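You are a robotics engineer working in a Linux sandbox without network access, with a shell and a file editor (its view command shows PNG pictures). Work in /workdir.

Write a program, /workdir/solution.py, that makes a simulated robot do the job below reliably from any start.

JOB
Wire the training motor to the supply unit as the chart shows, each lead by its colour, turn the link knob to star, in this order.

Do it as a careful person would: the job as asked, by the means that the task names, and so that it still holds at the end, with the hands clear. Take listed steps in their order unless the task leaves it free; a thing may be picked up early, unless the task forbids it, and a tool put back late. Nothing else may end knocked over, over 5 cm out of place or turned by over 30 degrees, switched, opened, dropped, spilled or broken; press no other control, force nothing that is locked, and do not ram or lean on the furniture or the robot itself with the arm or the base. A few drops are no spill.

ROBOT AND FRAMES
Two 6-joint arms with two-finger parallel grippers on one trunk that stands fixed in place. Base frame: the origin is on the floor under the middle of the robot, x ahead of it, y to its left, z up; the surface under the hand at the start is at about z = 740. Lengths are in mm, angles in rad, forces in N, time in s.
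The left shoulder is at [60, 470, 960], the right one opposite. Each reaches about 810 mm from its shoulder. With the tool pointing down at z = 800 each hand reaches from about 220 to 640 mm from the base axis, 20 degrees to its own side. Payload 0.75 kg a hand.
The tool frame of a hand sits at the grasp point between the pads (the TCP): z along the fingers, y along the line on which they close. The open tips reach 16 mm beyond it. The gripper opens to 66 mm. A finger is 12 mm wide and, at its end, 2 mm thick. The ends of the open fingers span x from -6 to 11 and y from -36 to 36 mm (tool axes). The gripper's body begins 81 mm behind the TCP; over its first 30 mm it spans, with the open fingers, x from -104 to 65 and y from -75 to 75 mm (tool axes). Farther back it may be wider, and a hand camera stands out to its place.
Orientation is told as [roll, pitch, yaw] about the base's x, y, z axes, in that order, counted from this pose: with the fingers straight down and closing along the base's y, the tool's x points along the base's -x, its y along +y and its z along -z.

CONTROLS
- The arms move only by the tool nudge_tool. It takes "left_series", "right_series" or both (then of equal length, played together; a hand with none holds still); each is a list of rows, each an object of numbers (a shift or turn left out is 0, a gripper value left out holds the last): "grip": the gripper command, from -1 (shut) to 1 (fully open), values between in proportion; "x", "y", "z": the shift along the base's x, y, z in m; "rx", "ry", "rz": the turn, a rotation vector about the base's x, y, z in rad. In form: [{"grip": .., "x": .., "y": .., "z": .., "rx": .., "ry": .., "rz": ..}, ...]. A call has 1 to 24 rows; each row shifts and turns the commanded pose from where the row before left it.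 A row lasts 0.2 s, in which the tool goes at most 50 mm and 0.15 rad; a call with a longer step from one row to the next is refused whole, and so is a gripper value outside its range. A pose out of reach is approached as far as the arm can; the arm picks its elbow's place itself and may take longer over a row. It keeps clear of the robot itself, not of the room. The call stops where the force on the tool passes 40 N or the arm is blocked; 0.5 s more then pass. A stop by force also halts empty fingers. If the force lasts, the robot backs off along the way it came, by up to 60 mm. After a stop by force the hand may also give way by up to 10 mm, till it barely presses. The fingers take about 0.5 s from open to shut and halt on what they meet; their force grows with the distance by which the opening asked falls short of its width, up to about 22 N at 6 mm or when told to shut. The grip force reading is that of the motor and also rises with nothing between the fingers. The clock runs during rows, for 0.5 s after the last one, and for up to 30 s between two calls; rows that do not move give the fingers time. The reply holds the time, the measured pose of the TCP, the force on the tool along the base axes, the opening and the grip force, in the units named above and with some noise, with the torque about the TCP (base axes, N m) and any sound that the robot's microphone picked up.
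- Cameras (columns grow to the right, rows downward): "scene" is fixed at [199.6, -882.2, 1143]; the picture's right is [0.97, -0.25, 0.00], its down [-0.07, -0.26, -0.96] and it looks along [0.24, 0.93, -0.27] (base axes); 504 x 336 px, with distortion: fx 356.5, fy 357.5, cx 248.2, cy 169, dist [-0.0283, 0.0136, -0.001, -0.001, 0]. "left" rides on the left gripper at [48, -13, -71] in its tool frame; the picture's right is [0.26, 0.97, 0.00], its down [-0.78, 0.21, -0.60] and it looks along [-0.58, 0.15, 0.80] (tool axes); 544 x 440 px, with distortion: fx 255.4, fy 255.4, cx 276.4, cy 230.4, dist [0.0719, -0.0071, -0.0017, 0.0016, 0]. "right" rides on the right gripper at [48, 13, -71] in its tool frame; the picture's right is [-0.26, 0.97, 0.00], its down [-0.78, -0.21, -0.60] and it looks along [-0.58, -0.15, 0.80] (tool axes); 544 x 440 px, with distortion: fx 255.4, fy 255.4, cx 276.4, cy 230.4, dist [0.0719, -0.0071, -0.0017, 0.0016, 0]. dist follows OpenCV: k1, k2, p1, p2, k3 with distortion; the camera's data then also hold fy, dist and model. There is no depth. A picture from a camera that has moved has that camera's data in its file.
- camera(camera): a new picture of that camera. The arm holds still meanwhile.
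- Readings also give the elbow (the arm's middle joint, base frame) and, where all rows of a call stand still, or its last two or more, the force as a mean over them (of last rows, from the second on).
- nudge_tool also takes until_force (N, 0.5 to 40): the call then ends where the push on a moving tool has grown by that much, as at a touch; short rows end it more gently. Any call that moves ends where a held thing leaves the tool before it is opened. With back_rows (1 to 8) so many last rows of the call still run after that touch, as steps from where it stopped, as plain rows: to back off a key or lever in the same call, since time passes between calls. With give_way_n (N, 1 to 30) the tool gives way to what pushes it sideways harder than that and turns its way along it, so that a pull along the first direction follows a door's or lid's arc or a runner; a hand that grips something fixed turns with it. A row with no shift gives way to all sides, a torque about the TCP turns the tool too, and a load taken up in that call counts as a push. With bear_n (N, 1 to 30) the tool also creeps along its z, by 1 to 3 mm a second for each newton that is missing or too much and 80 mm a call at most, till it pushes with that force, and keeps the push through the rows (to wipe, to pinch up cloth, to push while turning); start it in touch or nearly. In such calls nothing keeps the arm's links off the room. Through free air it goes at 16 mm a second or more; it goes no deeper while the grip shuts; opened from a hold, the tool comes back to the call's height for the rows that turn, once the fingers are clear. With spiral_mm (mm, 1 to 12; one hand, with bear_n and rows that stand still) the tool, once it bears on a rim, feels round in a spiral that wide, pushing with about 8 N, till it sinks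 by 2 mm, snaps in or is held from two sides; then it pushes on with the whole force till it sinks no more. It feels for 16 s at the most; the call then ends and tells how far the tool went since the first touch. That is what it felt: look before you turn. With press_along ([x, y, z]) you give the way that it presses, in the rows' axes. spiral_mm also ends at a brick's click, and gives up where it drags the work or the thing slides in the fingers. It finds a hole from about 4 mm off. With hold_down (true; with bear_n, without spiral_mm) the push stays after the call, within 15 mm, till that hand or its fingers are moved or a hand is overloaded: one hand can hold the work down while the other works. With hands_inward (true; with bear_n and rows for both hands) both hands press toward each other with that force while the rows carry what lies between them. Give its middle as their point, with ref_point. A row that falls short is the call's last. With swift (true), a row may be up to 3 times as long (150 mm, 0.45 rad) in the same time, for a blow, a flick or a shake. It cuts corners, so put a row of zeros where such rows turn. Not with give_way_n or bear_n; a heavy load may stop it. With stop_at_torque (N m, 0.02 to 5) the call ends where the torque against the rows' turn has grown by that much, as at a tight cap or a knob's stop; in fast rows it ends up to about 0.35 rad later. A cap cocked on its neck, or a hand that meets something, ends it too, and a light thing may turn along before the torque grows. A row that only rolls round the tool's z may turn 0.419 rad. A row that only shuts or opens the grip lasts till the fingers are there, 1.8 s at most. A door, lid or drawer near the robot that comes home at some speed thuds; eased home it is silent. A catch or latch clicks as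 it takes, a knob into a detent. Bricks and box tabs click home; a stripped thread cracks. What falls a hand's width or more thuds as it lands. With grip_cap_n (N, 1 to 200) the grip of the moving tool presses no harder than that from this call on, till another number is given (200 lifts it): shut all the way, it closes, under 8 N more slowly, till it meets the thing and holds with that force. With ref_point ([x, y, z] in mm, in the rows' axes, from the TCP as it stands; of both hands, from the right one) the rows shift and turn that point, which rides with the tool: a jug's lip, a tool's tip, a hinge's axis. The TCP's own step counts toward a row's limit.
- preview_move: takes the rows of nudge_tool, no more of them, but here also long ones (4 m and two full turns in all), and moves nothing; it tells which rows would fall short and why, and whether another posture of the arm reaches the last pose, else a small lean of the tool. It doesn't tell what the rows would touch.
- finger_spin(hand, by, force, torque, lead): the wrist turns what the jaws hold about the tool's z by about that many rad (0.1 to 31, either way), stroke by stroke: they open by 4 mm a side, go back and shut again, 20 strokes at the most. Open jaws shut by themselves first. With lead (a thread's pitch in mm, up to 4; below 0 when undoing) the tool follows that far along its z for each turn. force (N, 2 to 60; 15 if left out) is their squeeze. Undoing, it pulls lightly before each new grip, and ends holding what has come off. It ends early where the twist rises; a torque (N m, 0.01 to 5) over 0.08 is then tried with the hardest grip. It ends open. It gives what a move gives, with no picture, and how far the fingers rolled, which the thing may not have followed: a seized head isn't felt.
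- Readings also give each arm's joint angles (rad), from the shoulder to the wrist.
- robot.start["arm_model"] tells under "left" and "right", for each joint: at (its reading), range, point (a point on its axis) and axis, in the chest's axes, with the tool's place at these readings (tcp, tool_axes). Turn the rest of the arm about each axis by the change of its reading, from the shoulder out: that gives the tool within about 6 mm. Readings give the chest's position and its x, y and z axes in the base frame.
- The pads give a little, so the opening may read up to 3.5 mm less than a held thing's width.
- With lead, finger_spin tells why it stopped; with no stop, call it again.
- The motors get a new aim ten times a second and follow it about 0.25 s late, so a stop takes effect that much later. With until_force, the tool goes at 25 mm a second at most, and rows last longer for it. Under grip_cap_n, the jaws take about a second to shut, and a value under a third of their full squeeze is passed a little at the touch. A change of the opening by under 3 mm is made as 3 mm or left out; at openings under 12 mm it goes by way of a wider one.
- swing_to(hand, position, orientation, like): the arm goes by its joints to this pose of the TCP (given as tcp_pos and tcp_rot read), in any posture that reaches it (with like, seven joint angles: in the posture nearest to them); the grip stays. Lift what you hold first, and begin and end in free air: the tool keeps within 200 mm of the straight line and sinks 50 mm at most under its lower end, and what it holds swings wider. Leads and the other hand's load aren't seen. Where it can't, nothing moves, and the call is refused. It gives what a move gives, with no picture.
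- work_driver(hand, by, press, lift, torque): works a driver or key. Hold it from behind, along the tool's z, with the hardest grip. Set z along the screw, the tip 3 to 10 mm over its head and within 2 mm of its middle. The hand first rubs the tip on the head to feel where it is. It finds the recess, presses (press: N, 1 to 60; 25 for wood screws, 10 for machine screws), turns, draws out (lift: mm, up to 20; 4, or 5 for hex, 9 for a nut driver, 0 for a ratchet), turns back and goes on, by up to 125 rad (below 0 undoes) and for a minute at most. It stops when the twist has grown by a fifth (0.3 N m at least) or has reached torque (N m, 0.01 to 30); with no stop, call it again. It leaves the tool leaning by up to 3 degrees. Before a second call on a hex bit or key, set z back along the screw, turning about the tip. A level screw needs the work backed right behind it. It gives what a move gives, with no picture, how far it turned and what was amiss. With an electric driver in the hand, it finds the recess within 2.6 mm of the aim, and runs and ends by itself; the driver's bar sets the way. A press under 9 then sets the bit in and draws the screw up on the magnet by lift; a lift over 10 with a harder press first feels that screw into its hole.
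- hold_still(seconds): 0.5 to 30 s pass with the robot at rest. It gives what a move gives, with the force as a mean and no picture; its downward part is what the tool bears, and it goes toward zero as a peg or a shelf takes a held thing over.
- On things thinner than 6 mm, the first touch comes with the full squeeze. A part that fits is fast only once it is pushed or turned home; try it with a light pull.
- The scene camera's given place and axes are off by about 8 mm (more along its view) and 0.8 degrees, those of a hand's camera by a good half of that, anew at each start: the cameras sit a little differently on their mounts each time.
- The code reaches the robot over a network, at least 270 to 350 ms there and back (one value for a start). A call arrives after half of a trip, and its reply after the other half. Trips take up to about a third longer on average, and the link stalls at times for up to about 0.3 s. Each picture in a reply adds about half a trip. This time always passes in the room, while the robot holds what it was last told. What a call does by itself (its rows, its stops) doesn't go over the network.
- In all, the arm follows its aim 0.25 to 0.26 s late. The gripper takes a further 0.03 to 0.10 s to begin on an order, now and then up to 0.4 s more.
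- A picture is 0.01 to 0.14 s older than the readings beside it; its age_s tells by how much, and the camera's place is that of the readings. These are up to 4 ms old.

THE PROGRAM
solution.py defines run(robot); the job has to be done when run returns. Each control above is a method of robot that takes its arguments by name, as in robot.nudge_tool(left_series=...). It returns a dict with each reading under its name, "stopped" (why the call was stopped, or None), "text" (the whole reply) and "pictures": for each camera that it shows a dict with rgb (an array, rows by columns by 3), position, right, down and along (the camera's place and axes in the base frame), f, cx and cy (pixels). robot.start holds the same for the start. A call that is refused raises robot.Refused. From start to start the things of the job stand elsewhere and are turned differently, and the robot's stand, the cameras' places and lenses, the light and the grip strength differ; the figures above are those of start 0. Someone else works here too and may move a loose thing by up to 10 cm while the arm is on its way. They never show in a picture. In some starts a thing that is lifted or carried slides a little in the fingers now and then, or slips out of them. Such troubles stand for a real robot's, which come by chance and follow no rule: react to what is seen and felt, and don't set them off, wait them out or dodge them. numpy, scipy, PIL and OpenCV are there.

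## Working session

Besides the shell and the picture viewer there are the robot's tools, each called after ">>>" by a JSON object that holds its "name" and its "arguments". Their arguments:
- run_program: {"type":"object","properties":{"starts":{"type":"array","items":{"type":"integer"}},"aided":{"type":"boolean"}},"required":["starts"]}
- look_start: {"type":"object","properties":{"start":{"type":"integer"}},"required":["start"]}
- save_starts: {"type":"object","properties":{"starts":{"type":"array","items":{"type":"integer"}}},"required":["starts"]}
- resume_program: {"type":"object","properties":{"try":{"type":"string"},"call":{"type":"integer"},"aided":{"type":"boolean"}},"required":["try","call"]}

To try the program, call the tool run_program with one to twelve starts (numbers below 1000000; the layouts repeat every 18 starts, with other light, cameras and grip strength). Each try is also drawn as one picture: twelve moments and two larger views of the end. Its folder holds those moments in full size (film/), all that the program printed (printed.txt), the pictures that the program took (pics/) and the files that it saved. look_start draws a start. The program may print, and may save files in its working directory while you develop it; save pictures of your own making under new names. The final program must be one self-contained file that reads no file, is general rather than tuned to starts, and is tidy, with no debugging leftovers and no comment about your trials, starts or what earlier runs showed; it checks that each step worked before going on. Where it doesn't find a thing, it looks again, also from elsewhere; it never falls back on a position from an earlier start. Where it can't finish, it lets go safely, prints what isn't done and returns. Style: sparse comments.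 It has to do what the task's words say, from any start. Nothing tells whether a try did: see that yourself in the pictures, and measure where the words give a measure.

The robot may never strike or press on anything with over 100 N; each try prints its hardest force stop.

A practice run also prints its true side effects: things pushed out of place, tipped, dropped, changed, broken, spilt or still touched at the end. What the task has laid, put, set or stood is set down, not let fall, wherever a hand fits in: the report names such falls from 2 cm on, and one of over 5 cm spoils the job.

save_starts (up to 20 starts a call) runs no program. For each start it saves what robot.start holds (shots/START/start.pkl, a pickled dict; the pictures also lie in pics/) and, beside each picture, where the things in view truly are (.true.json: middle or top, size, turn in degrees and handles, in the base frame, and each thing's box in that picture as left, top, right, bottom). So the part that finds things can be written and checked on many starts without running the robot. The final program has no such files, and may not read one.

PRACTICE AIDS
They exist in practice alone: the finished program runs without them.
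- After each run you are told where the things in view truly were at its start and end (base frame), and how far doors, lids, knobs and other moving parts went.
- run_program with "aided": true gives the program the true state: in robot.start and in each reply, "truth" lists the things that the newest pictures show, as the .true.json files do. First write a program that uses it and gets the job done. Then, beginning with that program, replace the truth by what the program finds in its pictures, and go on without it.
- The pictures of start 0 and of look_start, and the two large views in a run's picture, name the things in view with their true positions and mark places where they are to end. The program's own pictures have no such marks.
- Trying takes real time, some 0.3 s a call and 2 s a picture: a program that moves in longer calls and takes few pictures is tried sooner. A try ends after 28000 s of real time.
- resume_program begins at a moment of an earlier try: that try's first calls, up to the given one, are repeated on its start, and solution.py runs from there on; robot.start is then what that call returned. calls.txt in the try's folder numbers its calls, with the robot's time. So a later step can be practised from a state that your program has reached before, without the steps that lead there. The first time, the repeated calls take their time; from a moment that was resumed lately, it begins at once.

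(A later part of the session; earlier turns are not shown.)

```bash
cd /workdir && sed -n 1,330p src/g_job.py
```

```text
# The job: each plug is picked up, carried to its socket and pushed home; then the knob is turned.

PIN_LENGTH, LOOSE_GAP = PIN_TIP - HALF_BODY, 2.0
# Force, and the pitch and yaw in degrees by which a plug that sticks is rocked.
PUSHES = [(5, 0, 0), (9, 0, 0), (12, 0, 0), (15, -0.7, 0), (18, -0.7, 0), (21, -0.7, 0), (22, -2.5, 0), (22, 1.5, 0), (22, -1.5, 0),
          (23, -1, 1.5), (23, -1, -1.5), (23, 3, 0), (24, 0, 0), (25, -3.5, 0), (28, -1, 0)]


def levelled(axes):
    """The plug's axes without their roll."""
    left = unit(np.cross(UP, axes[:, 0]))
    return np.column_stack([axes[:, 0], left, np.cross(axes[:, 0], left)])


def in_hand(plug, p, R):
    """The plug in the tool's axes, as the fingers centre and square it."""
    place, along = R.T @ (plug.place - p) * [1, 0, 1], unit(R.T @ plug.axes[:, 0] * [1, 0, 1])
    left = np.array([0.0, -np.sign(along[0]), 0.0])
    return Plug(plug.colour, place, np.column_stack([along, left, np.cross(along, left)]))


def on_tool(held, p, R):
    return Plug(held.colour, p + R @ held.place, R @ held.axes)


class Grasp:
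    """The fingertips' place on a plug, the hand's pitch and roll about it, and the opening on the way in."""

    def __init__(self, along=-4, aside=0, rise=-2.3, pitch=0.26, roll=0.0, opening=24):
        self.spot, self.pitch, self.roll, self.opening = np.array([along, aside, rise]), pitch, roll, opening

    def pose(self, plug):
        axes = levelled(plug.axes)
        R = axes @ turn([self.roll, 0, 0]) @ attitude(0, -self.pitch, 0)
        return plug.place + axes @ self.spot - R @ FINGERTIP, R

    def hold(self, colour):
        plug = Plug(colour, np.zeros(3), np.eye(3))
        return in_hand(plug, *self.pose(plug))


def body_grasps(plug, pitch=None):
    """Grasps on a plug's body with their costs: ones fit for a socket if its pitch is given, else any that lift it."""
    places = (-4, -8, -1) if pitch else (-4, -11, 4, 11)
    pitches = (pitch,) if pitch else np.radians([15, 0, 30, 45, -20])
    rolls = np.radians([0, 8, -8, 14, -14] if pitch else [0, 12, -12, 22, -22])
    for along, (opening, aside), rise, tilt, roll in itertools.product(
            places, ((26, 0), (22, 0), (22, 2), (22, -2), (18, 0)), (-2.8, -1.2, 0.4), pitches, rolls):
        gap = opening / 2 * np.cos(roll) - abs(aside) - HALF_WIDTH
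        cost = 0.12 * abs(along + 4) + 16 / gap ** 2 + 0.5 * (rise + 2.8) + 6 * abs(roll) + 2 * abs(tilt - pitches[0])
        if rise + HALF_WIDTH * abs(roll) < 1.6:
            yield cost + 2.5 * (pitch is None), plug, Grasp(along, aside, rise, tilt, roll, opening)


def cord_grasps(stretches, bench_map):
    """Grasps on stretches of cord, given as a colour, a place, a heading and a cost; each stands in for a plug."""
    for colour, spot, angle, cost in stretches:
        for way, tilt, roll in itertools.product((np.pi, 0), np.radians([0, 20]), np.radians([0, 10, -10, 20, -20])):
            stretch = Plug(colour, [*spot, bench_map.height - 5], turn((angle + way) * UP))
            yield cost + 6 * abs(roll) + 2 * tilt + 0.2 * (way == 0), stretch, Grasp(0, 0, -3, tilt, roll, 20)


def stretches_behind(plug, bench_map):
    track = bench_map.follow_cord(plug)
    return [(plug.colour, track[k, :2], track[k - 1:k + 2, 2].mean(), 5.5 + 0.06 * k) for k in range(3, len(track) - 1)
            if track[k - 1:k + 2, 3].min() > 0.3 and track[1:k, 3].mean() > 0.2]


class Job(Site):
    def __init__(self, robot):
        super().__init__(robot)
        self.tries, self.failures = collections.Counter(), collections.defaultdict(list)
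        self.standing_out, self.pushed_again, self.snapped = {}, collections.Counter(), set()
        self.moved_aside, self.taken_from = set(), None

    def socket(self, name, colour):
        return self.units[name].sockets[self.wiring[colour][name]]

    def socket_pose(self, arm, name, colour, held):
        """A cost and the hand's attitude for this socket, rolled as far as it takes to reach it; None if none does."""
        box, tip, options = self.units[name], held.at([PIN_TIP, 0, 0]), []
        home = self.socket(name, colour) + PIN_LENGTH * box.axes[:, 0]
        others = [plug.solid() for plug in self.seated.values()]
        for roll in np.arange(-12, 42, 3):
            R = box.axes @ turn([-arm.side * np.radians(roll), 0, 0]) @ held.axes.T
            p = home - R @ tip
            if arm.stretch(p, R) <= REACH and self.clearance(p, R, 20, [box.solid()]) > 1:
                room = self.clearance(p, R, 20, others)
                strain = max(0, arm.stretch(p, R) - REACH + 30)
                options.append((abs(roll) + 0.7 * strain + 8 * max(0, 4 - room), R))
        return min(options, key=lambda option: option[0], default=None)

    def hands_for(self, name, colour):
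        """The arms that reach this socket, the better first, each with the best pitch of its grasp."""
        best = []
        for arm in self.arms:
            poses = [(self.socket_pose(arm, name, colour, Grasp(pitch=pitch).hold(colour)), pitch) for pitch in np.radians([15, 21, 27])]
            costs = [(pose[0] + 120 * pitch + 60 * (arm is not self.arms[name == "motor"]), pitch) for pose, pitch in poses if pose]
            if costs:
                best.append((*min(costs), arm))
        return [(arm, pitch) for _, pitch, arm in sorted(best, key=lambda option: option[0])]

    def plan_grasp(self, arm, plug, bench_map, grasps):
        """The least costly of these grasps, given what lies about and what has failed here: cost, target, grasp."""
        solids = self.solids()
        others = [p.solid() for c in COLOURS for p in bench_map.plugs(c) if p.score > 0.8 and np.linalg.norm(p.place - plug.place) > 10]
        clutter = np.max([bench_map.maps[c] for c in COLOURS if c != plug.colour], axis=0)
        # Another cord that lies between the fingers would be caught too.
        foreign = np.max(list(bench_map.foreign(plug.colour).values()), axis=0)
        covered = bench_map.value(foreign, plug.at([[x, y, 0] for x in range(-14, 15, 2) for y in (-3, 0, 3)])).mean()
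        between = [[x, y, 0] for x in (-8, -4, 0, 4, 8) for y in range(-11, 12, 2)]
        failed = [failure for place, *failure in self.failures[plug.colour] if np.linalg.norm(place - plug.place) < 30]
        options, best = [], (np.inf, None, None)
        for cost, target, grasp in grasps:
            along, aside, rise = grasp.spot
            swept = [[x, side * y, 0] for side in (1, -1) for x in along + np.linspace(-6, 6, 5)
                     for y in np.linspace(8.5 if target is plug else 4, grasp.opening / 2 + side * aside + 4, 4)]
            cost += (12 if rise < -2 else 5) * bench_map.value(clutter, target.at(swept)).mean()
            cost += 40 * (max(0, covered - 0.13) if target is plug else bench_map.value(foreign, target.at(between)).mean())
            for on_body, spot, roll in failed:
                alike = np.linalg.norm((target.at(grasp.spot) - spot)[:2]) < (2.5 if on_body else 15) and abs(grasp.roll - roll) < 0.2
                cost += (on_body == (target is plug)) * (2.5 + 2 * alike)
            options.append((cost, target, grasp))
        for cost, target, grasp in sorted(options, key=lambda option: option[0]):
            if cost >= best[0]:
                break
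            p, R = grasp.pose(target)
            low = min(c[2] for side in (1, -1) for c in p + finger_corners(grasp.opening, side)[:4] @ R.T)
            if target is plug and low < min(self.bench(p), plug.place[2] - HALF_WIDTH) or arm.stretch(p, R) > REACH:
                continue
            room = self.clearance(p, R, grasp.opening, solids)
            way_in = [p - 19 * R[:, 2] + rise * UP for rise in (0, 15, 30, 50)]
            if room > 1.5 and all(self.clearance(at, R, grasp.opening, solids) > 3 for at in way_in) and arm.reaches(p, R):
                cost += 0.6 * max(0, 5 - room) + 1.5 * max(0, 1.5 - self.clearance(p, R, grasp.opening, others))
                best = min(best, (cost, target, grasp), key=lambda option: option[0])
        note("grasp", arm.hand, covered, best[0], best[1] and (best[1] is plug or best[1].place, best[2].spot, np.degrees([best[2].pitch, best[2].roll]), best[2].opening))  #D
        return best

    def find_again(self, arm, plug):
        """Looks at a loose plug from above and sets it where it lies now; returns the picture and its map."""
        lost = False
        for _ in range(4):
            aim = (plug.at([-45, 0, 0]), 0.0, 290.0, -0.15) if lost else (plug.at([-16, 0, 0]), heading(plug.axes))
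            try:
                view = self.look_down(arm, *aim)
            except Trouble:
                break
            keep("above " + plug.colour, view)  #D
            middle = plug.at([-40, 0, 0])[:2]
            bench_map = BenchMap([view], self.solids(3), middle - 160, middle + 160, self.bench(plug.place) + 7.5)
            found = [p for p in self.plugs_in([view], bench_map, plug.colour, plug)
                     if lost or p.score > 1 or np.linalg.norm(p.place - plug.place) < 20]
            if found:
                now = min(found, key=lambda p: np.linalg.norm(p.place - plug.place) - 250 * p.score)
                settled = np.linalg.norm(now.place - plug.place) < 35
                plug.place, plug.axes = now.place, now.axes
                if settled:
                    return view, bench_map
            elif lost:
                break
            lost = not found
        self.loose.remove(plug)
        self.not_there.append(plug)
        raise Trouble(f"the {plug.colour} plug is not seen where it was")

    def hover(self, arm, target, grasp):
        p, R = grasp.pose(target)
        arm.grip(grasp.opening)
        self.travel(arm, arm.pulled_in(p - 19 * R[:, 2], R), R)
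        return p, R

    def pinch_cord(self, arm, stretch, grasp):
        p, R = self.hover(arm, stretch, grasp)
        keep("cord " + stretch.colour, arm.look())  #D
        for back in (7, 0):
            arm.move(p - back * R[:, 2], R)
        arm.grip(0)
        note("pinched", arm.pose[0] - p, arm.opening, arm.force)  #D
        if not 1 < arm.opening < 8:
            self.let_go(arm)
            raise Trouble(f"the fingers did not close on the {stretch.colour} cord")
        arm.held = in_hand(stretch, *arm.pose)

    def take_up(self, plug):
        self.loose.remove(plug)
        for other in self.loose:
            other.under.discard(plug.colour)

    def pick_up(self, arm, plug, grasp, above, squarely):
        self.hover(arm, plug, grasp)
        near = arm.look()
        keep("near " + plug.colour, near)  #D
        seen = self.fit_lying(plug, [above, near])
        check = self.fit_lying(seen, [near], (0.5, 0.5, 0.5, 0.02, 0.02, 0.02), None)
        note("near", seen.place, seen.place[2] - self.bench(seen.place), np.degrees(seen.axes[2, :2]), seen.score, check.score, truth(arm, seen))  #D
        if check.score < 0.5:
            raise Trouble(f"the {plug.colour} plug has moved")
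        p, R = grasp.pose(seen)
        down = levelled(seen.axes) @ attitude(0, -grasp.pitch, 0)[:, 2]
        for back in (14, 10, 5, 0, 0):
            stopped = arm.move(p - back * down, R)
            short = (p - arm.pose[0]) @ down
            if stopped or short < 1 or back < 10 and short > back + 4:
                break
        note("  down", (arm.pose[0] - p) @ seen.axes, arm.force)  #D
        if stopped or short > 2.5:
            self.let_go(arm)
            raise Trouble(f"the fingers do not get down beside the {plug.colour} plug")
        arm.grip(0)
        held = in_hand(seen, *arm.pose)
        note("shut", arm.opening, held.place, np.degrees(np.arcsin(held.axes[2, 0])), truth(arm, on_tool(held, *arm.pose)))  #D
        if not (10.5 < arm.opening < 13.5 if squarely else 3 < arm.opening < 18):
            arm.grip(grasp.opening)
            raise Trouble(f"the fingers did not close on the {plug.colour} plug")
        arm.held = held
        self.take_up(plug)
        up, back = (arm.pulled_in(p - 25 * R[:, 2] - shift * seen.axes[:, 0], R) for shift in (0, 15))
        arm.move(back if self.clearance(back, R, arm.opening, self.solids(), held) > 4 else up, R, via=[(p - 10 * R[:, 2], R)])

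    def rake(self, plug):
        """Draws a plug away from a unit that it lies against, with shut fingers set down behind it; returns whether it could."""
        wall, solids = min((box.solid() for box in self.units.values()), key=lambda s: s.distance(plug.place)), self.solids(-3)
        arms = sorted(self.arms, key=lambda arm: abs(arm.chain.points[1, 1] - plug.place[1]))
        for along, tilt, arm, yaw in itertools.product((-27, -40, 26), (0, 0.3, -0.3, 0.55, -0.55), arms, (0, np.pi)):
            spot = plug.at([along, 0, 0])
            gap = wall.distance(spot)
            out = unit([*(wall.distance(spot + np.eye(3)[:2]) - gap), 0])
            R = np.column_stack([np.cross(out, UP), out, UP]) @ turn([-0.47, 0, 0]) @ attitude(0, tilt, yaw)
            p = np.r_[(spot - min(gap, 10) * out)[:2], self.bench(spot) + 2] - R @ FINGERTIP
            stroke = [p + ahead * out + rise * UP for ahead, rise in ((8, 60), (8, 30), (0, 20), (0, 9), (0, 0), (30, 0), (60, 0), (60, 40))]
            if gap < 25 and all(self.clearance(at, R, 0, solids) > 0.5 and arm.reaches(at, R) for at in stroke):
                note("RAKE", arm.hand, along, tilt, yaw, gap, out)  #D
                arm.grip(0)
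                self.travel(arm, stroke[1], R)
                for at in stroke[2:]:
                    arm.move(at, R, step=10)
                    note("  rake", arm.pose[0] - at, arm.force, truth(arm, plug))  #D
                plug.place = plug.place + 35 * out
                return True
        return False

    def draw_out(self, colour, bench_map):
        """Drags a lead whose end is nowhere to be seen toward its other end, so that it comes to lie elsewhere."""
        anchor = ([p for p in self.seated.values() if p.colour == colour] or [Plug(colour, self.socket("supply", colour), np.eye(3))])[0]
        runs = [(spot, angle, np.linalg.norm(spot - anchor.place[:2])) for spot, angle in bench_map.clear_cord(colour)]
        stretches = [(colour, spot, angle, 0.02 * abs(run - 320)) for spot, angle, run in runs if 120 < run < LEAD_LENGTH]
        options = [(*self.plan_grasp(arm, anchor, bench_map, cord_grasps(stretches, bench_map)), arm) for arm in self.arms]
        _, stretch, grasp, arm = min(options, key=lambda option: option[0])
        note("DRAW OUT", colour, len(stretches), stretch and stretch.place)  #D
        if grasp is None:
            raise Trouble(f"the {colour} lead cannot be grasped")
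        self.failures[colour].append((anchor.place, False, stretch.place, grasp.roll))
        self.taken_from, way = stretch.place, anchor.at([-140, 0, 0]) - stretch.place
        self.pinch_cord(arm, stretch, grasp)
        self.put_down(arm, stretch.place + way * min(1, 170 / np.linalg.norm(way)))
        self.loose = []

    def open_place(self, name):
        """Before a unit's outer end, where no wired lead comes to lie."""
        box = self.units[name]
        return box.middle + box.axes @ [-150, -130 * self.inward(name), 0]

    def put_down(self, arm, goal):
        """Lays what is held on an open part of the bench, as near the goal as its lead and the arm allow."""
        held, yaw = arm.held, heading(arm.pose[1] @ arm.held.axes)
        front = min(box.middle[0] for box in self.units.values())
        ends = [(p.place, 0.7 if p in self.loose else 3) for p in (*self.loose, *self.seated.values()) if p.colour == held.colour]

        def cost(spot):
            crowd = sum(max(0, 75 - np.linalg.norm(spot - p.place)) for p in self.loose)
            pull = sum(weight * max(0, np.linalg.norm(spot - end) - 390) for end, weight in ends)
            return np.linalg.norm((spot - goal)[:2]) + 5 * crowd + pull

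        spots = [np.array([x, y, self.bench([x, y])]) for x in np.arange(front - 120, front - 215, -22) for y in np.arange(-350, 351, 25)]
        for spot, twist in itertools.product(sorted(spots, key=cost), (0, 0.6, -0.6)):
            R = turn((yaw + twist) * UP) @ held.axes.T
            p = spot + HALF_WIDTH * UP - R @ held.place
            p[2] += 1.5 + max(0, spot[2] - (p + hand_shape(13) @ R.T)[:, 2].min())
            if self.clearance(p, R, 26, self.solids(), held) > 8 and arm.reaches(p, R, 2.45):
                self.travel(arm, p + 12 * UP, R)
                arm.move(p, R, step=6)
                break
        note("put down", on_tool(held, *arm.pose).place, arm.opening)  #D
        if arm.opening > 1:
            self.loose.append(on_tool(held, *arm.pose))
        self.let_go(arm)

    def let_go(self, arm):
        arm.ease()
        arm.grip(max(20, arm.asked or 0))
        arm.held, (p, R) = None, arm.pose
        arm.move(arm.pulled_in(p - 30 * R[:, 2], R), R, via=[(p - 12 * R[:, 2], R)])

    def check_hold(self, arm):
        """Sees how the plug sits in the fingers now; returns the picture."""
        held = arm.held
        if arm.opening < 2:
            arm.held = None
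            raise Trouble(f"the {held.colour} plug has slipped out")
        view = arm.look()
        keep("held " + held.colour, view, held=(held.place, held.axes))  #D
        seen = fit_plug(on_tool(held, view.tcp, view.tool), [view], (3, 0.4, 2, 0.02, 0.08, 0.02), search=SLIPPED)
        now = Plug(held.colour, view.tool.T @ (seen.place - view.tcp), view.tool.T @ seen.axes)
        # One picture tells the pitch poorly: a small change counts by half.
        change = np.clip(np.arcsin(held.axes[:, 2] @ now.axes[:, 0]) / 2, -0.04, 0.04)
        now = now.moved([0, 0, PIN_TIP * change, 0, change, 0])
        change = (now.at([PIN_TIP, 0, 0]) - held.at([PIN_TIP, 0, 0])) @ held.axes
        note("hold", arm.opening, seen.score, change, np.degrees(held.axes[:, 2] @ now.axes[:, 0]), truth(arm, on_tool(now, *arm.pose)))  #D
        if seen.score < 0.7 or not 10.5 < arm.opening < 13.5:
            raise Trouble(f"the {held.colour} plug sits badly in the fingers")
        arm.held = now
        return view

    def aim_pin(self, arm, name, anew):
        """Brings the pin to the mouth of its hole; returns the hand's attitude."""
        colour, box = arm.held.colour, self.units[name]
        socket, way = self.socket(name, colour), box.axes[:, 0]
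        for _ in range(3):
            pose, tip = self.socket_pose(arm, name, colour, arm.held), arm.held.at([PIN_TIP, 0, 0])
            if pose is None:
                raise Trouble(f"the {colour} plug cannot go in as it is held")
            R = pose[1]
            self.travel(arm, socket - 18 * way + R @ ([0, -7 * arm.side, 0] - tip), R)
            view = self.check_hold(arm)
            if np.linalg.norm(arm.held.at([PIN_TIP, 0, 0]) - tip) < 6:
                break
        else:
            raise Trouble(f"the {colour} plug keeps sliding in the fingers")
```

```bash
cd /workdir && sed -n 330,620p src/g_job.py; cat src/h_knob.py
```

```text
            raise Trouble(f"the {colour} plug keeps sliding in the fingers")
        R, tip = (self.socket_pose(arm, name, colour, arm.held) or pose)[1], arm.held.at([PIN_TIP, 0, 0])
        body = on_tool(arm.held, view.tcp, view.tool).solid()
        ring = sight_ring(view, socket, box.axes, hidden=lambda points: body.hides(view, points))
        note("ring", None if ring is None else ring - socket, "roll", np.degrees(np.arcsin((R @ arm.held.axes)[2, 1])), arm.stretch(*arm.pose))  #D
        hole = ring if anew and ring is not None else socket
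        # Along the camera's line of sight to the tip, so that an error in its distance does no harm.
        sight = R @ unit(tip - arm.chain.mount[0])
        for _ in range(3):
            for gap in (12, 6, 2, -1.5):
                arm.move(hole - gap * sight - R @ tip, R)
                note("  in", gap, arm.pose[0] + arm.pose[1] @ tip - (hole - gap * sight), pose_truth(arm, colour, socket))  #D
                miss = arm.pose[0] + arm.pose[1] @ tip - hole
                miss = np.linalg.norm(miss - sight * (miss @ way) / (sight @ way))
                if miss > 14:
                    arm.tugged = True
                    raise Trouble(f"something holds the {colour} plug back")
            if miss < 2:
                break
        return R

    def pin_place(self, arm, name):
        """How deep the pin's tip is in its socket, and how far off the hole's line."""
        plug = on_tool(arm.held, *arm.pose)
        depth, *across = (plug.at([PIN_TIP, 0, 0]) - self.socket(name, plug.colour)) @ self.units[name].axes
        return depth, np.linalg.norm(across)

    def pin_is_in(self, arm, name, least):
        depth, off = self.pin_place(arm, name)
        return depth > least and off < 5

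    def push_home(self, arm, name, R, hardest=30):
        """Pushes harder and harder till the plug snaps in, unless its pin is not in the hole."""
        tip, axes = arm.held.at([PIN_TIP, 0, 0]), self.units[name].axes
        line, aside = None, np.zeros(2)
        for force, pitch, yaw in PUSHES:
            if "snap" in arm.heard or force > hardest:
                break
            stopped = arm.push(tip, axes[:, 0], axes @ [force, *aside], turn(axes @ np.radians([0, pitch, yaw])) @ R)
            note("  push", force, pitch, yaw, aside, arm.pose[0] + arm.pose[1] @ tip - self.socket(name, arm.held.colour), arm.force, arm.heard, pose_truth(arm, arm.held.colour, self.socket(name, arm.held.colour)))  #D
            # After a stop by force the arm backs off, and may draw the plug out again.
            if "force" in (stopped or ""):
                arm.heard = ""
            depth, off = self.pin_place(arm, name)
            if stopped or arm.opening < 2 or depth > PIN_LENGTH + 3.5 or off > 6 or force >= 12 and depth < 4.5:
                break
            # A hand that drifts off the hole's line loads the pin from the side, and jams it.
            across = (arm.pose[0] + arm.pose[1] @ tip) @ axes[:, 1:]
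            line = across if line is None or depth < 5 else line
            aside = np.clip(0.5 * aside + 2.5 * (line - across), -5, 5)
        arm.ease()

    def draw_back(self, arm, name, R):
        """Takes the pin out of its socket; returns whether it came."""
        for _ in range(3):
            depth = self.pin_place(arm, name)[0]
            if depth > -6:
                arm.move(arm.pose[0] - (depth + 12) * self.units[name].axes[:, 0], R, step=8)
        return self.pin_place(arm, name)[0] < 0

    def insert(self, arm, name):
        colour, way = arm.held.colour, self.units[name].axes[:, 0]
        self.snapped.discard((name, colour))
        for attempt in range(4):
            R = self.aim_pin(arm, name, attempt > 0)
            arm.heard = ""
            self.push_home(arm, name, R)
            depth, off = self.pin_place(arm, name)
            if "snap" not in arm.heard and depth < 7 and off < 3.5 and attempt % 2 == 0:
                note("MISSED")  #D
                arm.feel_round(way)
                note("felt", *self.pin_place(arm, name), pose_truth(arm, colour, self.socket(name, colour)), arm.reply["stopped"])  #D
                if self.pin_is_in(arm, name, 4.5):
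                    self.push_home(arm, name, R)
            if "snap" not in arm.heard and self.pin_is_in(arm, name, 7):
                with contextlib.suppress(Trouble):
                    self.check_hold(arm)
            if arm.held is None:
                raise Trouble(f"the {colour} plug has slipped out")
            if "snap" in arm.heard or self.pin_is_in(arm, name, 7):
                return self.leave_plug(arm, name)
            note("MISSED again", *self.pin_place(arm, name))  #D
            self.draw_back(arm, name, R)
        raise Trouble(f"the {colour} plug does not go into the {name}'s socket")

    def leave_plug(self, arm, name):
        """Lets go of a plug in its socket and sees how it sits there."""
        colour, way = arm.held.colour, self.units[name].axes[:, 0]
        left = unit(np.cross(np.cross(way, arm.pose[1] @ arm.held.axes[:, 1]), way))
        self.seated[name, colour] = Plug(colour, self.socket(name, colour) - HALF_BODY * way, np.column_stack([way, left, np.cross(way, left)]))
        snapped = "snap" in arm.heard
        self.let_go(arm)
        self.standing_out.pop((name, colour), None)
        note("SEATED" if snapped else "NOSNAP", name, colour, pose_truth(arm, colour, self.socket(name, colour)))  #D
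        if snapped:
            self.snapped.add((name, colour))
            self.tries[colour], self.failures[colour] = 0, []
        else:
            self.inspect(arm, name, [colour])

    def inspect(self, arm, name, colours):
        """Looks down on plugs in their sockets, and notes those that stand out of them or are gone."""
        box, views = self.units[name], []
        for colour in colours:
            home, seen = self.seated[name, colour], None
            for twist in (None, 0, 0.5 * arm.side, -0.5 * arm.side):
                if twist is not None:
                    views.append(self.look_down(arm, home.place, box.yaw + twist, 165))
                    keep("seat " + colour, views[-1], seated={k: (p.place, p.axes) for k, p in self.seated.items()})  #D
                near = [v for v in views if v.shows(home.at(BODY)).all() and abs((v.place - home.place) @ box.axes[:, 1]) < 110]
                if near:
                    seen = fit_plug(home, near[-2:], (8, 1, 1, 0.1, 0.03, 0.03), self.solids(but=home), STANDING_OUT)
                    gap = (home.place - seen.place) @ box.axes[:, 0]
                    note("inspect", name, colour, twist, seen.score, (seen.place - home.place) @ box.axes, pose_truth(arm, colour, home.place))  #D
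                    if seen.score > 0.55 and (gap < LOOSE_GAP or twist is not None):
                        break
            if seen is None or seen.score <= 0.55:
                self.unseat((name, colour))
            elif gap >= (0.4 if any(hand.tugged for hand in self.arms) else LOOSE_GAP):
                self.standing_out[name, colour] = gap

    def reseat(self, name, colour):
        """Grips a plug that may not be home and pushes it in; if that does not do, it is taken out and put in anew."""
        key = name, colour
        home, gap = self.seated.pop(key), self.standing_out.get(key, 0.0)
        hands = sorted(self.hands_for(name, colour), key=lambda hand: abs(hand[0].chain.points[1, 1] - home.place[1]))
        arm, pitch = hands[self.pushed_again[key] // 2 % len(hands)]
        held = Grasp(pitch=pitch).hold(colour)
        R = self.socket_pose(arm, name, colour, held)[1]
        p = home.at([-gap, 0, 0]) - R @ held.place
        self.seated[key], self.taken_from = home, self.open_place(name)
        self.pushed_again[key] += 1
        note("RESEAT", name, colour, gap, arm.hand)  #D
        arm.grip(22)
        self.travel(arm, p - 24 * R[:, 2], R)
        for back in (12, 5, 0):
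            arm.move(p - back * R[:, 2], R)
        arm.grip(0)
        arm.held, arm.heard, doubtful = held, "", self.doubtful(key)
        if 10.5 < arm.opening < 18:
            self.push_home(arm, name, R, 30 if doubtful else 18)
            if doubtful and "snap" not in arm.heard and self.draw_back(arm, name, R):
                note("PULLED OUT", pose_truth(arm, colour, home.place))  #D
                self.unseat(key)
                return self.insert(arm, name)
        self.leave_plug(arm, name)

    def unseat(self, key):
        del self.seated[key]
        self.standing_out.pop(key, None)

    def inward(self, name):
        """On which side of a unit the other one stands: 1 for its left."""
        return np.sign(np.mean([box.middle[1] for box in self.units.values()]) - self.units[name].middle[1])

    def unit_for(self, plug):
        twins = [p.place[1] for p in self.loose if p.colour == plug.colour and p is not plug]
        between = np.mean([box.middle[1] for box in self.units.values()])
        names = sorted(self.open_sockets(plug.colour), key=self.inward)
        return names[0] if plug.place[1] > (twins + [between])[0] else names[-1]

    def covers(self, plug, other):
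        """Whether the other plug comes to lie under this one or its cord once it is in its socket."""
        name = self.unit_for(plug)
        ahead, aside, _ = (other.place - self.socket(name, plug.colour)) @ self.units[name].axes
        span = 120 if len(self.open_sockets(plug.colour)) == 2 else 330
        return other is not plug and (-105 < ahead < 10 and abs(aside) < 65 or -180 < ahead < 10 and -25 < aside * self.inward(name) < span)

    def next_task(self):
        """The plug to take next, and whether it is only to be moved out of another's way."""
        def burden(plug):
            return len(plug.under & {p.colour for p in self.loose})

        def cost(plug):
            name = self.unit_for(plug)
            outward = -self.inward(name) * self.socket(name, plug.colour)[1]
            covered = sum(1 + burden(other) for other in self.loose if self.covers(plug, other))
            # A plug that has just been handled for the first time lies on top.
            tried = abs(self.tries[plug.colour] - 1)
            return 0.01 * outward + 25 * (not self.arms[name == "motor"].busy) + 7 * tried + 20 * covered + 22 * burden(plug)

        plug = min(self.loose, key=cost)
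        in_the_way = [p for p in self.loose if self.covers(plug, p) and (self.unit_for(p), p.colour) not in self.moved_aside]
        return (sorted(in_the_way, key=burden) + [plug])[0], bool(in_the_way)

    def choose_grasp(self, arm, plug, pitch, bench_map):
        """A grasp fit for the socket unless one that only shifts the plug is surer: cost, target, grasp, arm, whether it is fit."""
        options = [(*self.plan_grasp(arm, plug, bench_map, body_grasps(plug, pitch) if pitch else []), arm, True)]
        if options[0][0] > 5.5:
            grasps = [*body_grasps(plug), *cord_grasps(stretches_behind(plug, bench_map), bench_map)]
            options += [(*self.plan_grasp(other, plug, bench_map, grasps), other, False) for other in self.arms]
        return min(options, key=lambda option: option[0] + 2 * (option[3] is not arm))

    def connect(self, plug, aside):
        """Puts the plug into its socket, or else moves it to where it can be taken better."""
        name = self.unit_for(plug)
        state(self)  #D
        hands = self.hands_for(name, plug.colour)
        if not hands:
            raise Trouble(f"the {name}'s socket for the {plug.colour} lead is out of reach")
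        within = [arm for arm in self.arms if np.linalg.norm((plug.place - arm.chain.points[1])[:2]) < 700]
        arm, pitch = ([hand for hand in hands if hand[0] in within] or hands)[0]
        if arm not in within:
            arm, pitch = self.arms[int(plug.place[1] < 0)], None
        note("TASK", plug.colour, name, arm.hand, pitch and np.degrees(pitch), plug.place, "ASIDE" * aside)  #D
        above, bench_map = self.find_again(arm, plug)
        newly = bench_map.lying_over(plug) - plug.under
        plug.under |= newly
        if newly and self.next_task()[0] is not plug:
            note("DEFER", plug.under)  #D
            return
        if aside:
            self.moved_aside.add((name, plug.colour))
        else:
            self.tries[plug.colour] += 1
        cost, target, grasp, arm, fit = self.choose_grasp(arm, plug, None if aside else pitch, bench_map)
        if cost > 11 and self.rake(plug):
            return
        if grasp is None:
            raise Trouble(f"the {plug.colour} plug cannot be grasped where it lies")
        self.failures[plug.colour].append((plug.place, target is plug, target.at(grasp.spot), grasp.roll))
        goal, self.taken_from = self.open_place(name), target.place
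        if target is plug:
            self.pick_up(arm, plug, grasp, above, fit)
        else:
            self.pinch_cord(arm, target, grasp)
            self.take_up(plug)
            goal = goal + np.linalg.norm(target.place - plug.place) * unit(goal - plug.place)
        if fit:
            self.insert(arm, name)
        else:
            self.put_down(arm, goal)

    def recover(self):
        """Leaves the hands empty and free."""
        for arm in self.arms:
            arm.ease()
            if arm.opening < 2:
                arm.held = None
            for goal in (self.taken_from, arm.pose[0]):
                if arm.held:
                    with contextlib.suppress(Trouble):
                        self.put_down(arm, goal)
            if arm.held:
                with contextlib.suppress(Trouble):
                    self.let_go(arm)

    def doubtful(self, key):
        return key not in self.snapped or self.standing_out.get(key, 0) >= LOOSE_GAP

    def to_push_again(self):
        return [key for key in self.seated if self.pushed_again[key] < (4 if self.doubtful(key) else key in self.standing_out)]

    def unfinished(self):
        """The sockets whose plugs are not home."""
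        return [key for key in itertools.product(RINGS, COLOURS) if key not in self.seated or self.standing_out.get(key, 0) >= LOOSE_GAP]

    def wire(self):
        """Goes on till all ten plugs are seen to be home; returns whether they are."""
        scans, counted, stale = collections.Counter(), 10, False
        for _ in range(70):
            try:
                if self.to_push_again():
                    self.reseat(*self.to_push_again()[0])
                elif len(self.seated) == 10:
                    self.standing_out = {}
                    for name in sorted(RINGS, key=lambda name: not self.arms[name == "motor"].busy):
                        self.inspect(self.arms[name == "motor"], name, sorted(COLOURS, key=lambda c: abs(self.wiring[c][name] - 2.1)))
                    if len(self.seated) == 10 and not self.to_push_again():
                        return not self.unfinished()
                elif not self.loose and scans[len(self.seated)] >= 7:
                    break
                elif (not self.loose or self.count() < counted
                      or stale and not self.arms[self.unit_for(self.next_task()[0]) == "motor"].busy):
                    scans[len(self.seated)] += 1
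                    bench_map = self.scan()
                    counted, stale, missing = self.count(), False, list(filter(self.open_sockets, COLOURS))
                    if not self.loose:
                        self.draw_out(missing[scans[len(self.seated)] % len(missing)], bench_map)
                else:
                    stale = True
                    self.connect(*self.next_task())
            except Trouble as trouble:
                print(f"Trying anew: {trouble}.")
                note("TROUBLE", trouble)  #D
                self.recover()
        return False


# The link knob on top of the motor's unit: a bar on a dome, with a white stripe toward its tip.

KNOB, STAR = np.array([51.5, 0.0, 32.0]), -np.pi / 4
KNOB_PARTS = [(round_part((0, 14.5), (6, 13.5), (11, 7))[:, ::-1], 1),
              (np.array(list(itertools.product((-16, 16.5), (-4.6, 4.6), (3, 22)))), 1),
              (np.array(list(itertools.product((6.5, 16), (-1.2, 1.2), (22,)))), -3)]


def find_knob(view, box):
    """The knob's pivot and the heading of its stripe; None where it is not plain to see."""
    pivot, grey = box.middle + box.axes @ KNOB, view.rgb.astype(np.float32).mean(2)
    panel = np.median(view.sample(grey, pivot + np.array(list(itertools.product((-25, -20, 0), (-30, 30), (0,)))) @ box.axes.T))
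    corner = np.clip(np.round(view.project(pivot + 11 * UP)).astype(int) - 75, 0, None)
    dark = ((ramp(grey / panel, 0.8, 0.45) - 0.5) * ~view.fingers(2))[corner[1]:corner[1] + 150, corner[0]:corner[0] + 150]
    if min(dark.shape) < 100:
        return None
    dark = cv2.resize(dark.astype(np.float32), None, fx=2, fy=2)

    def painted(x):
        mask = np.zeros(dark.shape, np.float32)
        for part, value in KNOB_PARTS:
            pixels = 2 * (view.project(pivot + [x[0], x[1], 0] + part @ turn(x[2] / 12 * UP).T) - corner) + 0.5
            cv2.fillConvexPoly(mask, cv2.convexHull(np.round(8 * pixels).astype(np.int32)), value, shift=3)
        return mask

    def best(options):
        return max(options, key=lambda x: np.sum(painted(x) * dark))

    x = best(np.array(list(itertools.product((-2, 0, 2), (-2, 0, 2), 12 * (box.yaw + np.radians(np.arange(-180, 180, 9)))))))
    for step in (1, 1, 1, 0.5, 0.5, 0.25, 0.25):
        x = best(x + step * np.array(list(itertools.product((0, -1, 1), repeat=3))))
    mask = painted(x)
    note("knob", x[:2], np.degrees(x[2] / 12), dark[mask > 0].mean(), dark[mask < 0].mean())  #D
    if dark[mask > 0].mean() < 0.2 or dark[mask < 0].mean() > 0.1:
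        return None
    return pivot + [x[0], x[1], 0], x[2] / 12


def turn_knob(site):
    """Pinches the bar and turns it till its stripe is seen to point at star; returns whether it does."""
    box = site.units["motor"]
    top = box.middle + box.axes @ KNOB + 22 * UP
    arm, goal = min(site.arms, key=lambda arm: np.linalg.norm(arm.chain.points[1] - top)), box.yaw + STAR
    for attempt in range(7):
        view = site.look_down(arm, top, box.yaw + (0, 0.3, -0.3)[attempt % 3], 150)
        keep("knob", view)  #D
        found = find_knob(view, box)
        if found is None:
            continue
        pivot, pointing = found
        note("  truth", [t["now"] for t in arm.reply.get("truth", []) if "now" in t])  #D
        if abs(pointing - goal) < np.radians(7):
            return True
        if attempt == 6:
            break
        for lean in np.radians(np.arange(0, 46, 2)):
            down, poses = leaning(arm, pivot, lean) @ -UP, []
            for angle in np.linspace(pointing, goal + np.sign(goal - pointing) * np.radians(3 + 2 * attempt), 7):
                across = unit(np.cross([np.cos(angle), np.sin(angle), 0], down))
                R = np.column_stack([np.cross(across, down), across, down])
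                poses.append((pivot + 14.5 * UP - R @ FINGERTIP, R))
            if all(arm.reaches(p, R) for p, R in poses):
                break
        p, R = poses[0]
        arm.grip(22)
        site.travel(arm, p - 26 * down, R)
        for back in (12, 5, 0):
            arm.move(p - back * down, R)
        arm.grip(0)
        note("  pinch", np.degrees(lean), arm.pose[0] - p, arm.opening, arm.force)  #D
        if 6 < arm.opening < 14:
            arm.move(*poses[-1], via=poses[1:-1])
        note("  turned", arm.pose[0] - poses[-1][0], arm.opening, arm.force, arm.reply[arm.hand + "_moment"], arm.heard, [t["now"] for t in arm.reply.get("truth", []) if "now" in t])  #D
        site.let_go(arm)
    return False


def run(robot):
    job, wired, starred = Job(robot), False, False
    try:
        job.survey()
        wired = job.wire()
        starred = wired and turn_knob(job)
    except (Trouble, robot.Refused) as trouble:
        print(f"Stopped: {trouble}")
    job.recover()
    for arm in job.arms:
        try:
            if arm.busy:
                job.rest(arm)
        except (Trouble, robot.Refused) as trouble:
            print(f"The {arm.hand} hand is not back at rest: {trouble}")
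    for name, colour in job.unfinished():
        print(f"Not done: the {colour} lead is not home in the {name}'s socket.")
    print("Done: the motor is wired and the knob is at star." if starred else "Not done: the knob is not at star.")
```

```bash
cd /workdir && cat devhead.py | head -80; ls runs | tail -50; for f in runs/03[028]_*/log.txt; do grep -n -B9 -A3 "MISSED$" $f | grep -E "hold|ring|push 5|push 12|MISSED|felt" | cut -c1-230 | sed "s|^|$(basename $(dirname $f)) |"; done | head -120
```

```text
import pickle, time
LOG = dict(views=[], calls=[], notes=[])
_TXT = open("log.txt", "w"); _RGB = open("rgb.bin", "wb"); LOG["npics"] = 0
np.set_printoptions(precision=2, suppress=True, linewidth=220)
def note(*a):
    _TXT.write(f"[{len(LOG['calls'])}] " + " ".join(str(round(float(x), 2)) if isinstance(x, (float, np.floating)) else str(x) for x in a) + "\n"); _TXT.flush()
    if a[0] == "TROUBLE":
        LOG["troubles"] = LOG.get("troubles", 0) + 1
        if LOG["troubles"] > 9: raise RuntimeError("too many troubles")
    if LOG.get("break") == len(LOG["calls"]): LOG["break"] = None; raise Resumed
class Resumed(BaseException): pass
def keep(tag, view, **info):
    LOG["views"].append(dict(tag=tag, call=len(LOG["calls"]), rgb=LOG["npics"] - 1, f=view.f, centre=view.centre, dist=view.dist, q=view.q, opening=view.opening,
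        hand="left" if view.chain.points[0][1] > 0 else "right", error=view.chain.error.copy(), **info))
    note("view", len(LOG["views"]) - 1, tag)
class Recorder:
    def __init__(self, robot):
        self.queue = []; self._r = robot; self.start = robot.start; self.Refused = robot.Refused; LOG["start"] = dict(robot.start)
    def __getattr__(self, name):
        f = getattr(self._r, name)
        def g(**k):
            if self.queue:
                n, _, o = self.queue.pop(0); assert n == name, (n, name, len(LOG["calls"]))
            else: o = f(**k)
            rec = {a: b for a, b in o.items() if a != "pictures"}
            if name == "camera":
                h = k["camera"]; _RGB.write(np.ascontiguousarray(o["pictures"][h]["rgb"], np.uint8).tobytes()); _RGB.flush()
                rec["pictures"] = {h: {**o["pictures"][h], "rgb": LOG["npics"]}}; LOG["npics"] += 1
            LOG["calls"].append((name, k, pickle.dumps(rec)))
            if len(LOG["calls"]) % 60 == 0: dump()
            return o
        return g
def dump():
    pickle.dump(LOG, open("log.pkl", "wb"))
def truth(arm, plug):
    t = [np.array(x["centre"]) for x in arm.reply.get("truth", []) if x["name"] == plug.colour + " plug"]
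    if not t: return ""
    c = plug.at([8, 0, 0]); t = min(t, key=lambda x: np.linalg.norm(x - c))
    return f"T{t.astype(int)} e{np.round(c - t, 1)}"
LOG["cands"] = []; LOG["states"] = {}
def state(job):
    P = lambda p: (p.colour, p.place.copy(), p.axes.copy(), p.score)
    LOG["states"][len(LOG["calls"])] = dict(arms=[dict(error=a.chain.error.copy(), tint=a.chain.tint, play=a.play.copy(), asked=a.asked, busy=a.busy, q=a.q.copy(), opening=a.opening) for a in job.arms],
        units={n: (u.middle.copy(), u.yaw) for n, u in job.units.items()}, wiring=job.wiring, slope=job.slope.copy(), loose=[P(p) for p in job.loose], seated={k: P(p) for k, p in job.seated.items()},
        fails={c: list(v) for c, v in job.failures.items()}, tries=dict(job.tries), aside=set(job.moved_aside), under=[set(p.under) for p in job.loose], not_there=[P(p) for p in job.not_there], standing_out=dict(job.standing_out))
def restore(robot, run, upto):
    D = pickle.load(open(f"/workdir/runs/{run}/log.pkl", "rb")); call = max(c for c in D["states"] if c <= upto); S = D["states"][call]
    LOG["calls"][:] = D["calls"][:call]; D["calls"] = [(n, k, pickle.loads(o) if isinstance(o, bytes) else o) for n, k, o in D["calls"]]; robot.queue = D["calls"][call:upto]; LOG["states"] = {c: s for c, s in D["states"].items() if c <= upto}
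    robot.start = LOG["start"] = D["start"]; LOG["truth"] = D["truth"]; job = Job(robot)
    for a, s in zip(job.arms, S["arms"]):
        a.chain.error, a.chain.tint, a.play, a.asked, a.busy, a.q, a.opening = (s[k] for k in ("error", "tint", "play", "asked", "busy", "q", "opening"))
    job.units = {n: Unit(n, *u) for n, u in S["units"].items()}; job.wiring, job.slope = S["wiring"], S["slope"]
    job.loose = [Plug(*p) for p in S["loose"]]; job.seated = {k: Plug(*p) for k, p in S["seated"].items()}
    for p, u in zip(job.loose, S.get("under", [])): p.under = u
    job.failures.update(S.get("fails", {})); job.tries.update(S.get("tries", {})); job.not_there = [Plug(*p) for p in S.get("not_there", [])]; job.standing_out = S.get("standing_out", {}); job.moved_aside = S.get("aside", set()); job.snapped = set(job.seated)
    for _, _, o in robot.queue:
        for p in o.get("pictures", {}).values():
            if isinstance(p["rgb"], int): p["rgb"] = np.array(np.memmap(f"/workdir/runs/{run}/rgb.bin", np.uint8, "r").reshape(-1, 440, 544, 3)[p["rgb"]])
    return job
def replay(robot, run, upto):
    job = restore(robot, run, upto); LOG["break"] = upto
    try: job.connect(*job.next_task())
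    except Resumed: pass
    return job
def pose_truth(arm, colour, near):
    P = [t for t in arm.reply.get("truth", []) if t["name"] == colour + " plug" and np.linalg.norm(t["centre"] - near) < 60]
    return " ".join(f"T{np.array(t['centre']).astype(int)} t{t['tilt']:.0f}" for t in P)
027_start17
027_start3
027_start4
027_start5
027_start6
027_start9
028_start15
029_start1
030_start19
030_start20
030_start22
030_start23
030_start25
030_start28
030_start32
030_start33
030_start34
030_start35
031_start22
032_start36
032_start37
032_start39
032_start40
032_start42
032_start44
032_start45
032_start47
032_start48
032_start49
038_start109
038_start129
038_start131
038_start132
038_start134
038_start148
038_start169
038_start174
038_start178
038_start48
039_start48
040_start1000
040_start1001
040_start1002
040_start1003
040_start1004
040_start1005
040_start1006
040_start1007
040_start1008
040_start1009
030_start25 87-[130]   push 5 0 0 [0. 0.] [ 2.1  -0.07  1.4 ] [-14.    8.8  -0.5]  T[507  90 790] t89
030_start25 89-[132]   push 12 0 0 [0. 0.] [ 2.27 -0.38  1.23] [-16.7   6.2  -1.7]  T[507  90 790] t89
030_start25 90:[133] MISSED
030_start25 92-[134] felt 13.05 1.86 T[518  90 788] t89 stopped in row 2 (left hand): it sank and bears again, or is held from two sides; the commanded pose is now the measured one
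030_start25 93-[135]   push 5 0 0 [0. 0.] [13.44 -0.79 -1.93] [-3.4 -5.1  5. ]  T[518  90 788] t90
032_start36 119-[176] hold 11.8 1.0 [-0.42  0.25  0.59] 0.89 T[482 164 791] e[ 0.2 -1.1 -0.9]
032_start36 120-[176] ring [-0.   -0.17  0.38] roll 0.0 473.53
032_start36 125-[181]   push 5 0 0 [0. 0.] [3.72 1.84 0.54] [-6.3  0.7  0.1]  T[506 172 791] t88
032_start36 127-[183]   push 12 0 0 [0. 0.] [3.96 1.86 0.46] [-18.4   5.2  -0.2]  T[506 172 791] t88
032_start36 128:[184] MISSED
032_start36 130-[185] felt 12.82 1.5 T[515 170 789] t86 stopped in row 2 (left hand): it sank and bears again, or is held from two sides; the commanded pose is now the measured one
032_start36 131-[186]   push 5 0 0 [0. 0.] [13.94  0.04 -1.79] [-5.1 -1.3  3.3]  T[516 170 789] t87
032_start36 145-[207] hold 11.8 1.0 [ 0.49 -0.31  0.76] 0.84 T[487 205 790] e[-0.8 -0.8  0.5]
032_start36 146-[207] ring [0.   0.06 0.34] roll -0.0 450.56
032_start36 151-[212]   push 5 0 0 [0. 0.] [ 3.29 -0.36 -0.04] [-7.3  1.5 -0.1]  T[507 209 789] t91
032_start36 153-[214]   push 12 0 0 [0. 0.] [ 3.47 -0.37 -0.16] [-16.8   4.2  -1.2]  T[507 210 789] t90
032_start36 154:[215] MISSED
032_start36 156-[216] felt 13.16 1.41 T[517 210 788] t90 stopped in row 2 (left hand): it sank and bears again, or is held from two sides; the commanded pose is now the measured one
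032_start36 157-[217]   push 5 0 0 [0. 0.] [13.57 -0.3  -1.26] [-9.4  1.3  1.6]  T[517 210 788] t90
032_start37 320-[447] hold 11.9 1.0 [3.   0.34 0.18] 0.8 T[ 487 -240  790] e[ 5.  -4.1 -2.3]
032_start37 321-[447] ring [-0.    0.16  0.19] roll -0.0 431.41
032_start37 326-[452]   push 5 0 0 [0. 0.] [ 3.03 -0.69  0.03] [-10.   -1.4   0.4]  T[ 507 -251  789] t91
032_start37 328-[454]   push 12 0 0 [0. 0.] [ 3.82 -0.35 -0.71] [-16.8  -1.4  -1.6]  T[ 507 -250  789] t91
032_start37 329:[455] MISSED
032_start37 331-[456] felt 12.99 1.66 T[ 517 -250  788] t90 stopped in row 2 (right hand): it sank and bears again, or is held from two sides; the commanded pose is now the measured one
032_start37 332-[457]   push 5 0 0 [0. 0.] [13.76  0.04 -1.68] [-10.2  -2.1   1. ]  T[ 517 -250  788] t90
032_start40 96-[146] hold 11.8 0.93 [-0.48  0.39  1.75] 0.69 T[435  24 786] e[-1.5 -5.2  1. ]
032_start40 97-[146] ring [-0.   -0.12  0.3 ] roll -3.0 539.37
032_start40 102-[151]   push 5 0 0 [0. 0.] [ 1.5   1.37 -1.3 ] [-12.6   9.6   2.3]  T[456  32 786] t89
032_start40 104-[153]   push 12 0 0 [0. 0.] [ 1.52  1.5  -1.32] [-20.9   9.7   0.7]  T[456  32 786] t89
032_start40 105:[154] MISSED
032_start40 107-[155] felt 10.95 0.61 T[465  30 789] t88 stopped in row 2 (left hand): it sank and bears again, or is held from two sides; the commanded pose is now the measured one
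032_start40 108-[156]   push 5 0 0 [0. 0.] [12.85 -0.79  0.45] [-2.1 -5.8  2.6]  T[467  30 788] t89
032_start47 87-[131] hold 12.0 1.0 [0.09 0.54 2.89] 1.86 T[486 225 788] e[-9.7  8.3  0.3]
032_start47 88-[131] ring [-0.    0.12 -0.43] roll -0.0 426.89
032_start47 93-[136]   push 5 0 0 [0. 0.] [ 1.19  0.88 -2.08] [-13.8   5.3   2.4]  T[506 230 785] t90
032_start47 95-[138]   push 12 0 0 [0. 0.] [ 1.54  1.06 -1.99] [-20.2   4.7   1.3]  T[506 230 785] t90
032_start47 96:[139] MISSED
032_start47 98-[140] felt 12.21 0.42 T[517 230 788] t90 stopped in row 2 (left hand): it sank and bears again, or is held from two sides; the commanded pose is now the measured one
032_start47 99-[141]   push 5 0 0 [0. 0.] [13.44  0.88 -0.37] [-9.1  0.8  7.7]  T[518 230 788] t91
032_start47 121-[176] hold 12.0 0.62 [0.46 0.17 1.52] -1.82 T[484 263 793] e[-8.   8.6 -4.8]
032_start47 122-[176] ring [-0.    0.    0.02] roll 0.0 406.82
032_start47 127-[181]   push 5 0 0 [0. 0.] [ 3.14 -0.18 -0.18] [-9.4  2.6  1.9]  T[506 269 792] t94
032_start47 129-[183]   push 12 0 0 [0. 0.] [ 3.51  0.55 -0.02] [-20.    2.8   2.7]  T[506 269 792] t94
032_start47 130:[184] MISSED
032_start47 131-[185] felt 12.53 6.06 T[510 266 793] t122 None
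032_start47 132-[185] MISSED again 12.53 6.06
032_start48 108-[171]   push 5 0 0 [0. 0.] [ 0.48  0.37 -0.59] [-17.6 -12.3   1.3]  T[506 -19 786] t87
032_start48 110-[173]   push 12 0 0 [0. 0.] [ 0.67  0.53 -0.82] [-23.  -10.8   2.8]  T[506 -19 786] t87
032_start48 111:[174] MISSED
032_start48 113-[175] felt 1.28 14.48 T[506  -9 785] t86 stopped in row 2 (right hand): the force on the tool passed its limit at 40 N (the readings are from after the stop); the commanded pose is now the measured one
032_start48 114-[175] MISSED again 1.28 14.48
032_start49 108-[168] hold 12.0 0.86 [ 2.3  -0.1   3.99] 3.35 T[487  25 788] e[ 5.4 -0.8  1.7]
032_start49 109-[168] ring [ 0.    0.25 -0.05] roll -18.0 539.65
032_start49 114-[173]   push 5 0 0 [0. 0.] [ 1.6  -0.41 -1.14] [-7.7  3.3  3.2]  T[506  30 786] t87
032_start49 116-[175]   push 12 0 0 [0. 0.] [ 1.8  -0.63 -1.33] [-11.6  -0.3  -0.1]  T[506  30 786] t87
032_start49 117:[176] MISSED
032_start49 119-[177] felt 25.12 16.69 T[518  23 795] t32 stopped in row 2 (left hand): it sank and bears again, or is held from two sides; the commanded pose is now the measured one
032_start49 120-[177] MISSED again 25.12 16.69
038_start131 117-[173] hold 11.9 0.94 [2.06 0.04 2.9 ] 1.13 T[440 176 788] e[ 7.8 -1.6  0.9]
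038_start131 118-[173] ring [-0.   -0.4   0.16] roll 0.0 439.51
038_start131 123-[178]   push 5 0 0 [0. 0.] [ 1.39 -0.01 -1.62] [-12.5   4.8   4.3]  T[456 181 785] t91
038_start131 125-[180]   push 12 0 0 [0. 0.] [ 2.35 -0.77 -0.6 ] [-20.7   7.5   5.3]  T[457 180 787] t91
038_start131 126:[181] MISSED
038_start131 128-[182] felt 11.49 0.69 T[466 180 788] t91 stopped in row 2 (left hand): it sank and bears again, or is held from two sides; the commanded pose is now the measured one
038_start131 129-[183]   push 5 0 0 [0. 0.] [11.56 -0.93  0.47] [-15.5   8.4  -0.5]  T[466 180 788] t91
038_start169 233-[330] hold 12.1 1.0 [ 3.18 -0.21  2.49] 3.08 T[ 488 -156  786] e[10.2 -0.6  4.4]
038_start169 234-[330] ring [ 0.   -0.06  0.43] roll 0.0 488.44
038_start169 239-[335]   push 5 0 0 [0. 0.] [ 2.25  0.54 -1.17] [-12.9  -5.9   2.2]  T[ 506 -159  786] t88
038_start169 241-[337]   push 12 0 0 [0. 0.] [ 2.35  0.71 -1.24] [-19.8  -6.6   0.3]  T[ 506 -159  786] t88
038_start169 242:[338] MISSED
038_start169 244-[339] felt 13.34 0.9 T[ 517 -160  788] t89 stopped in row 2 (right hand): it sank and bears again, or is held from two sides; the commanded pose is now the measured one
038_start169 245-[340]   push 5 0 0 [0. 0.] [14.6   0.09 -1.  ] [-3.4  1.7  4.5]  T[ 518 -159  788] t91
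```

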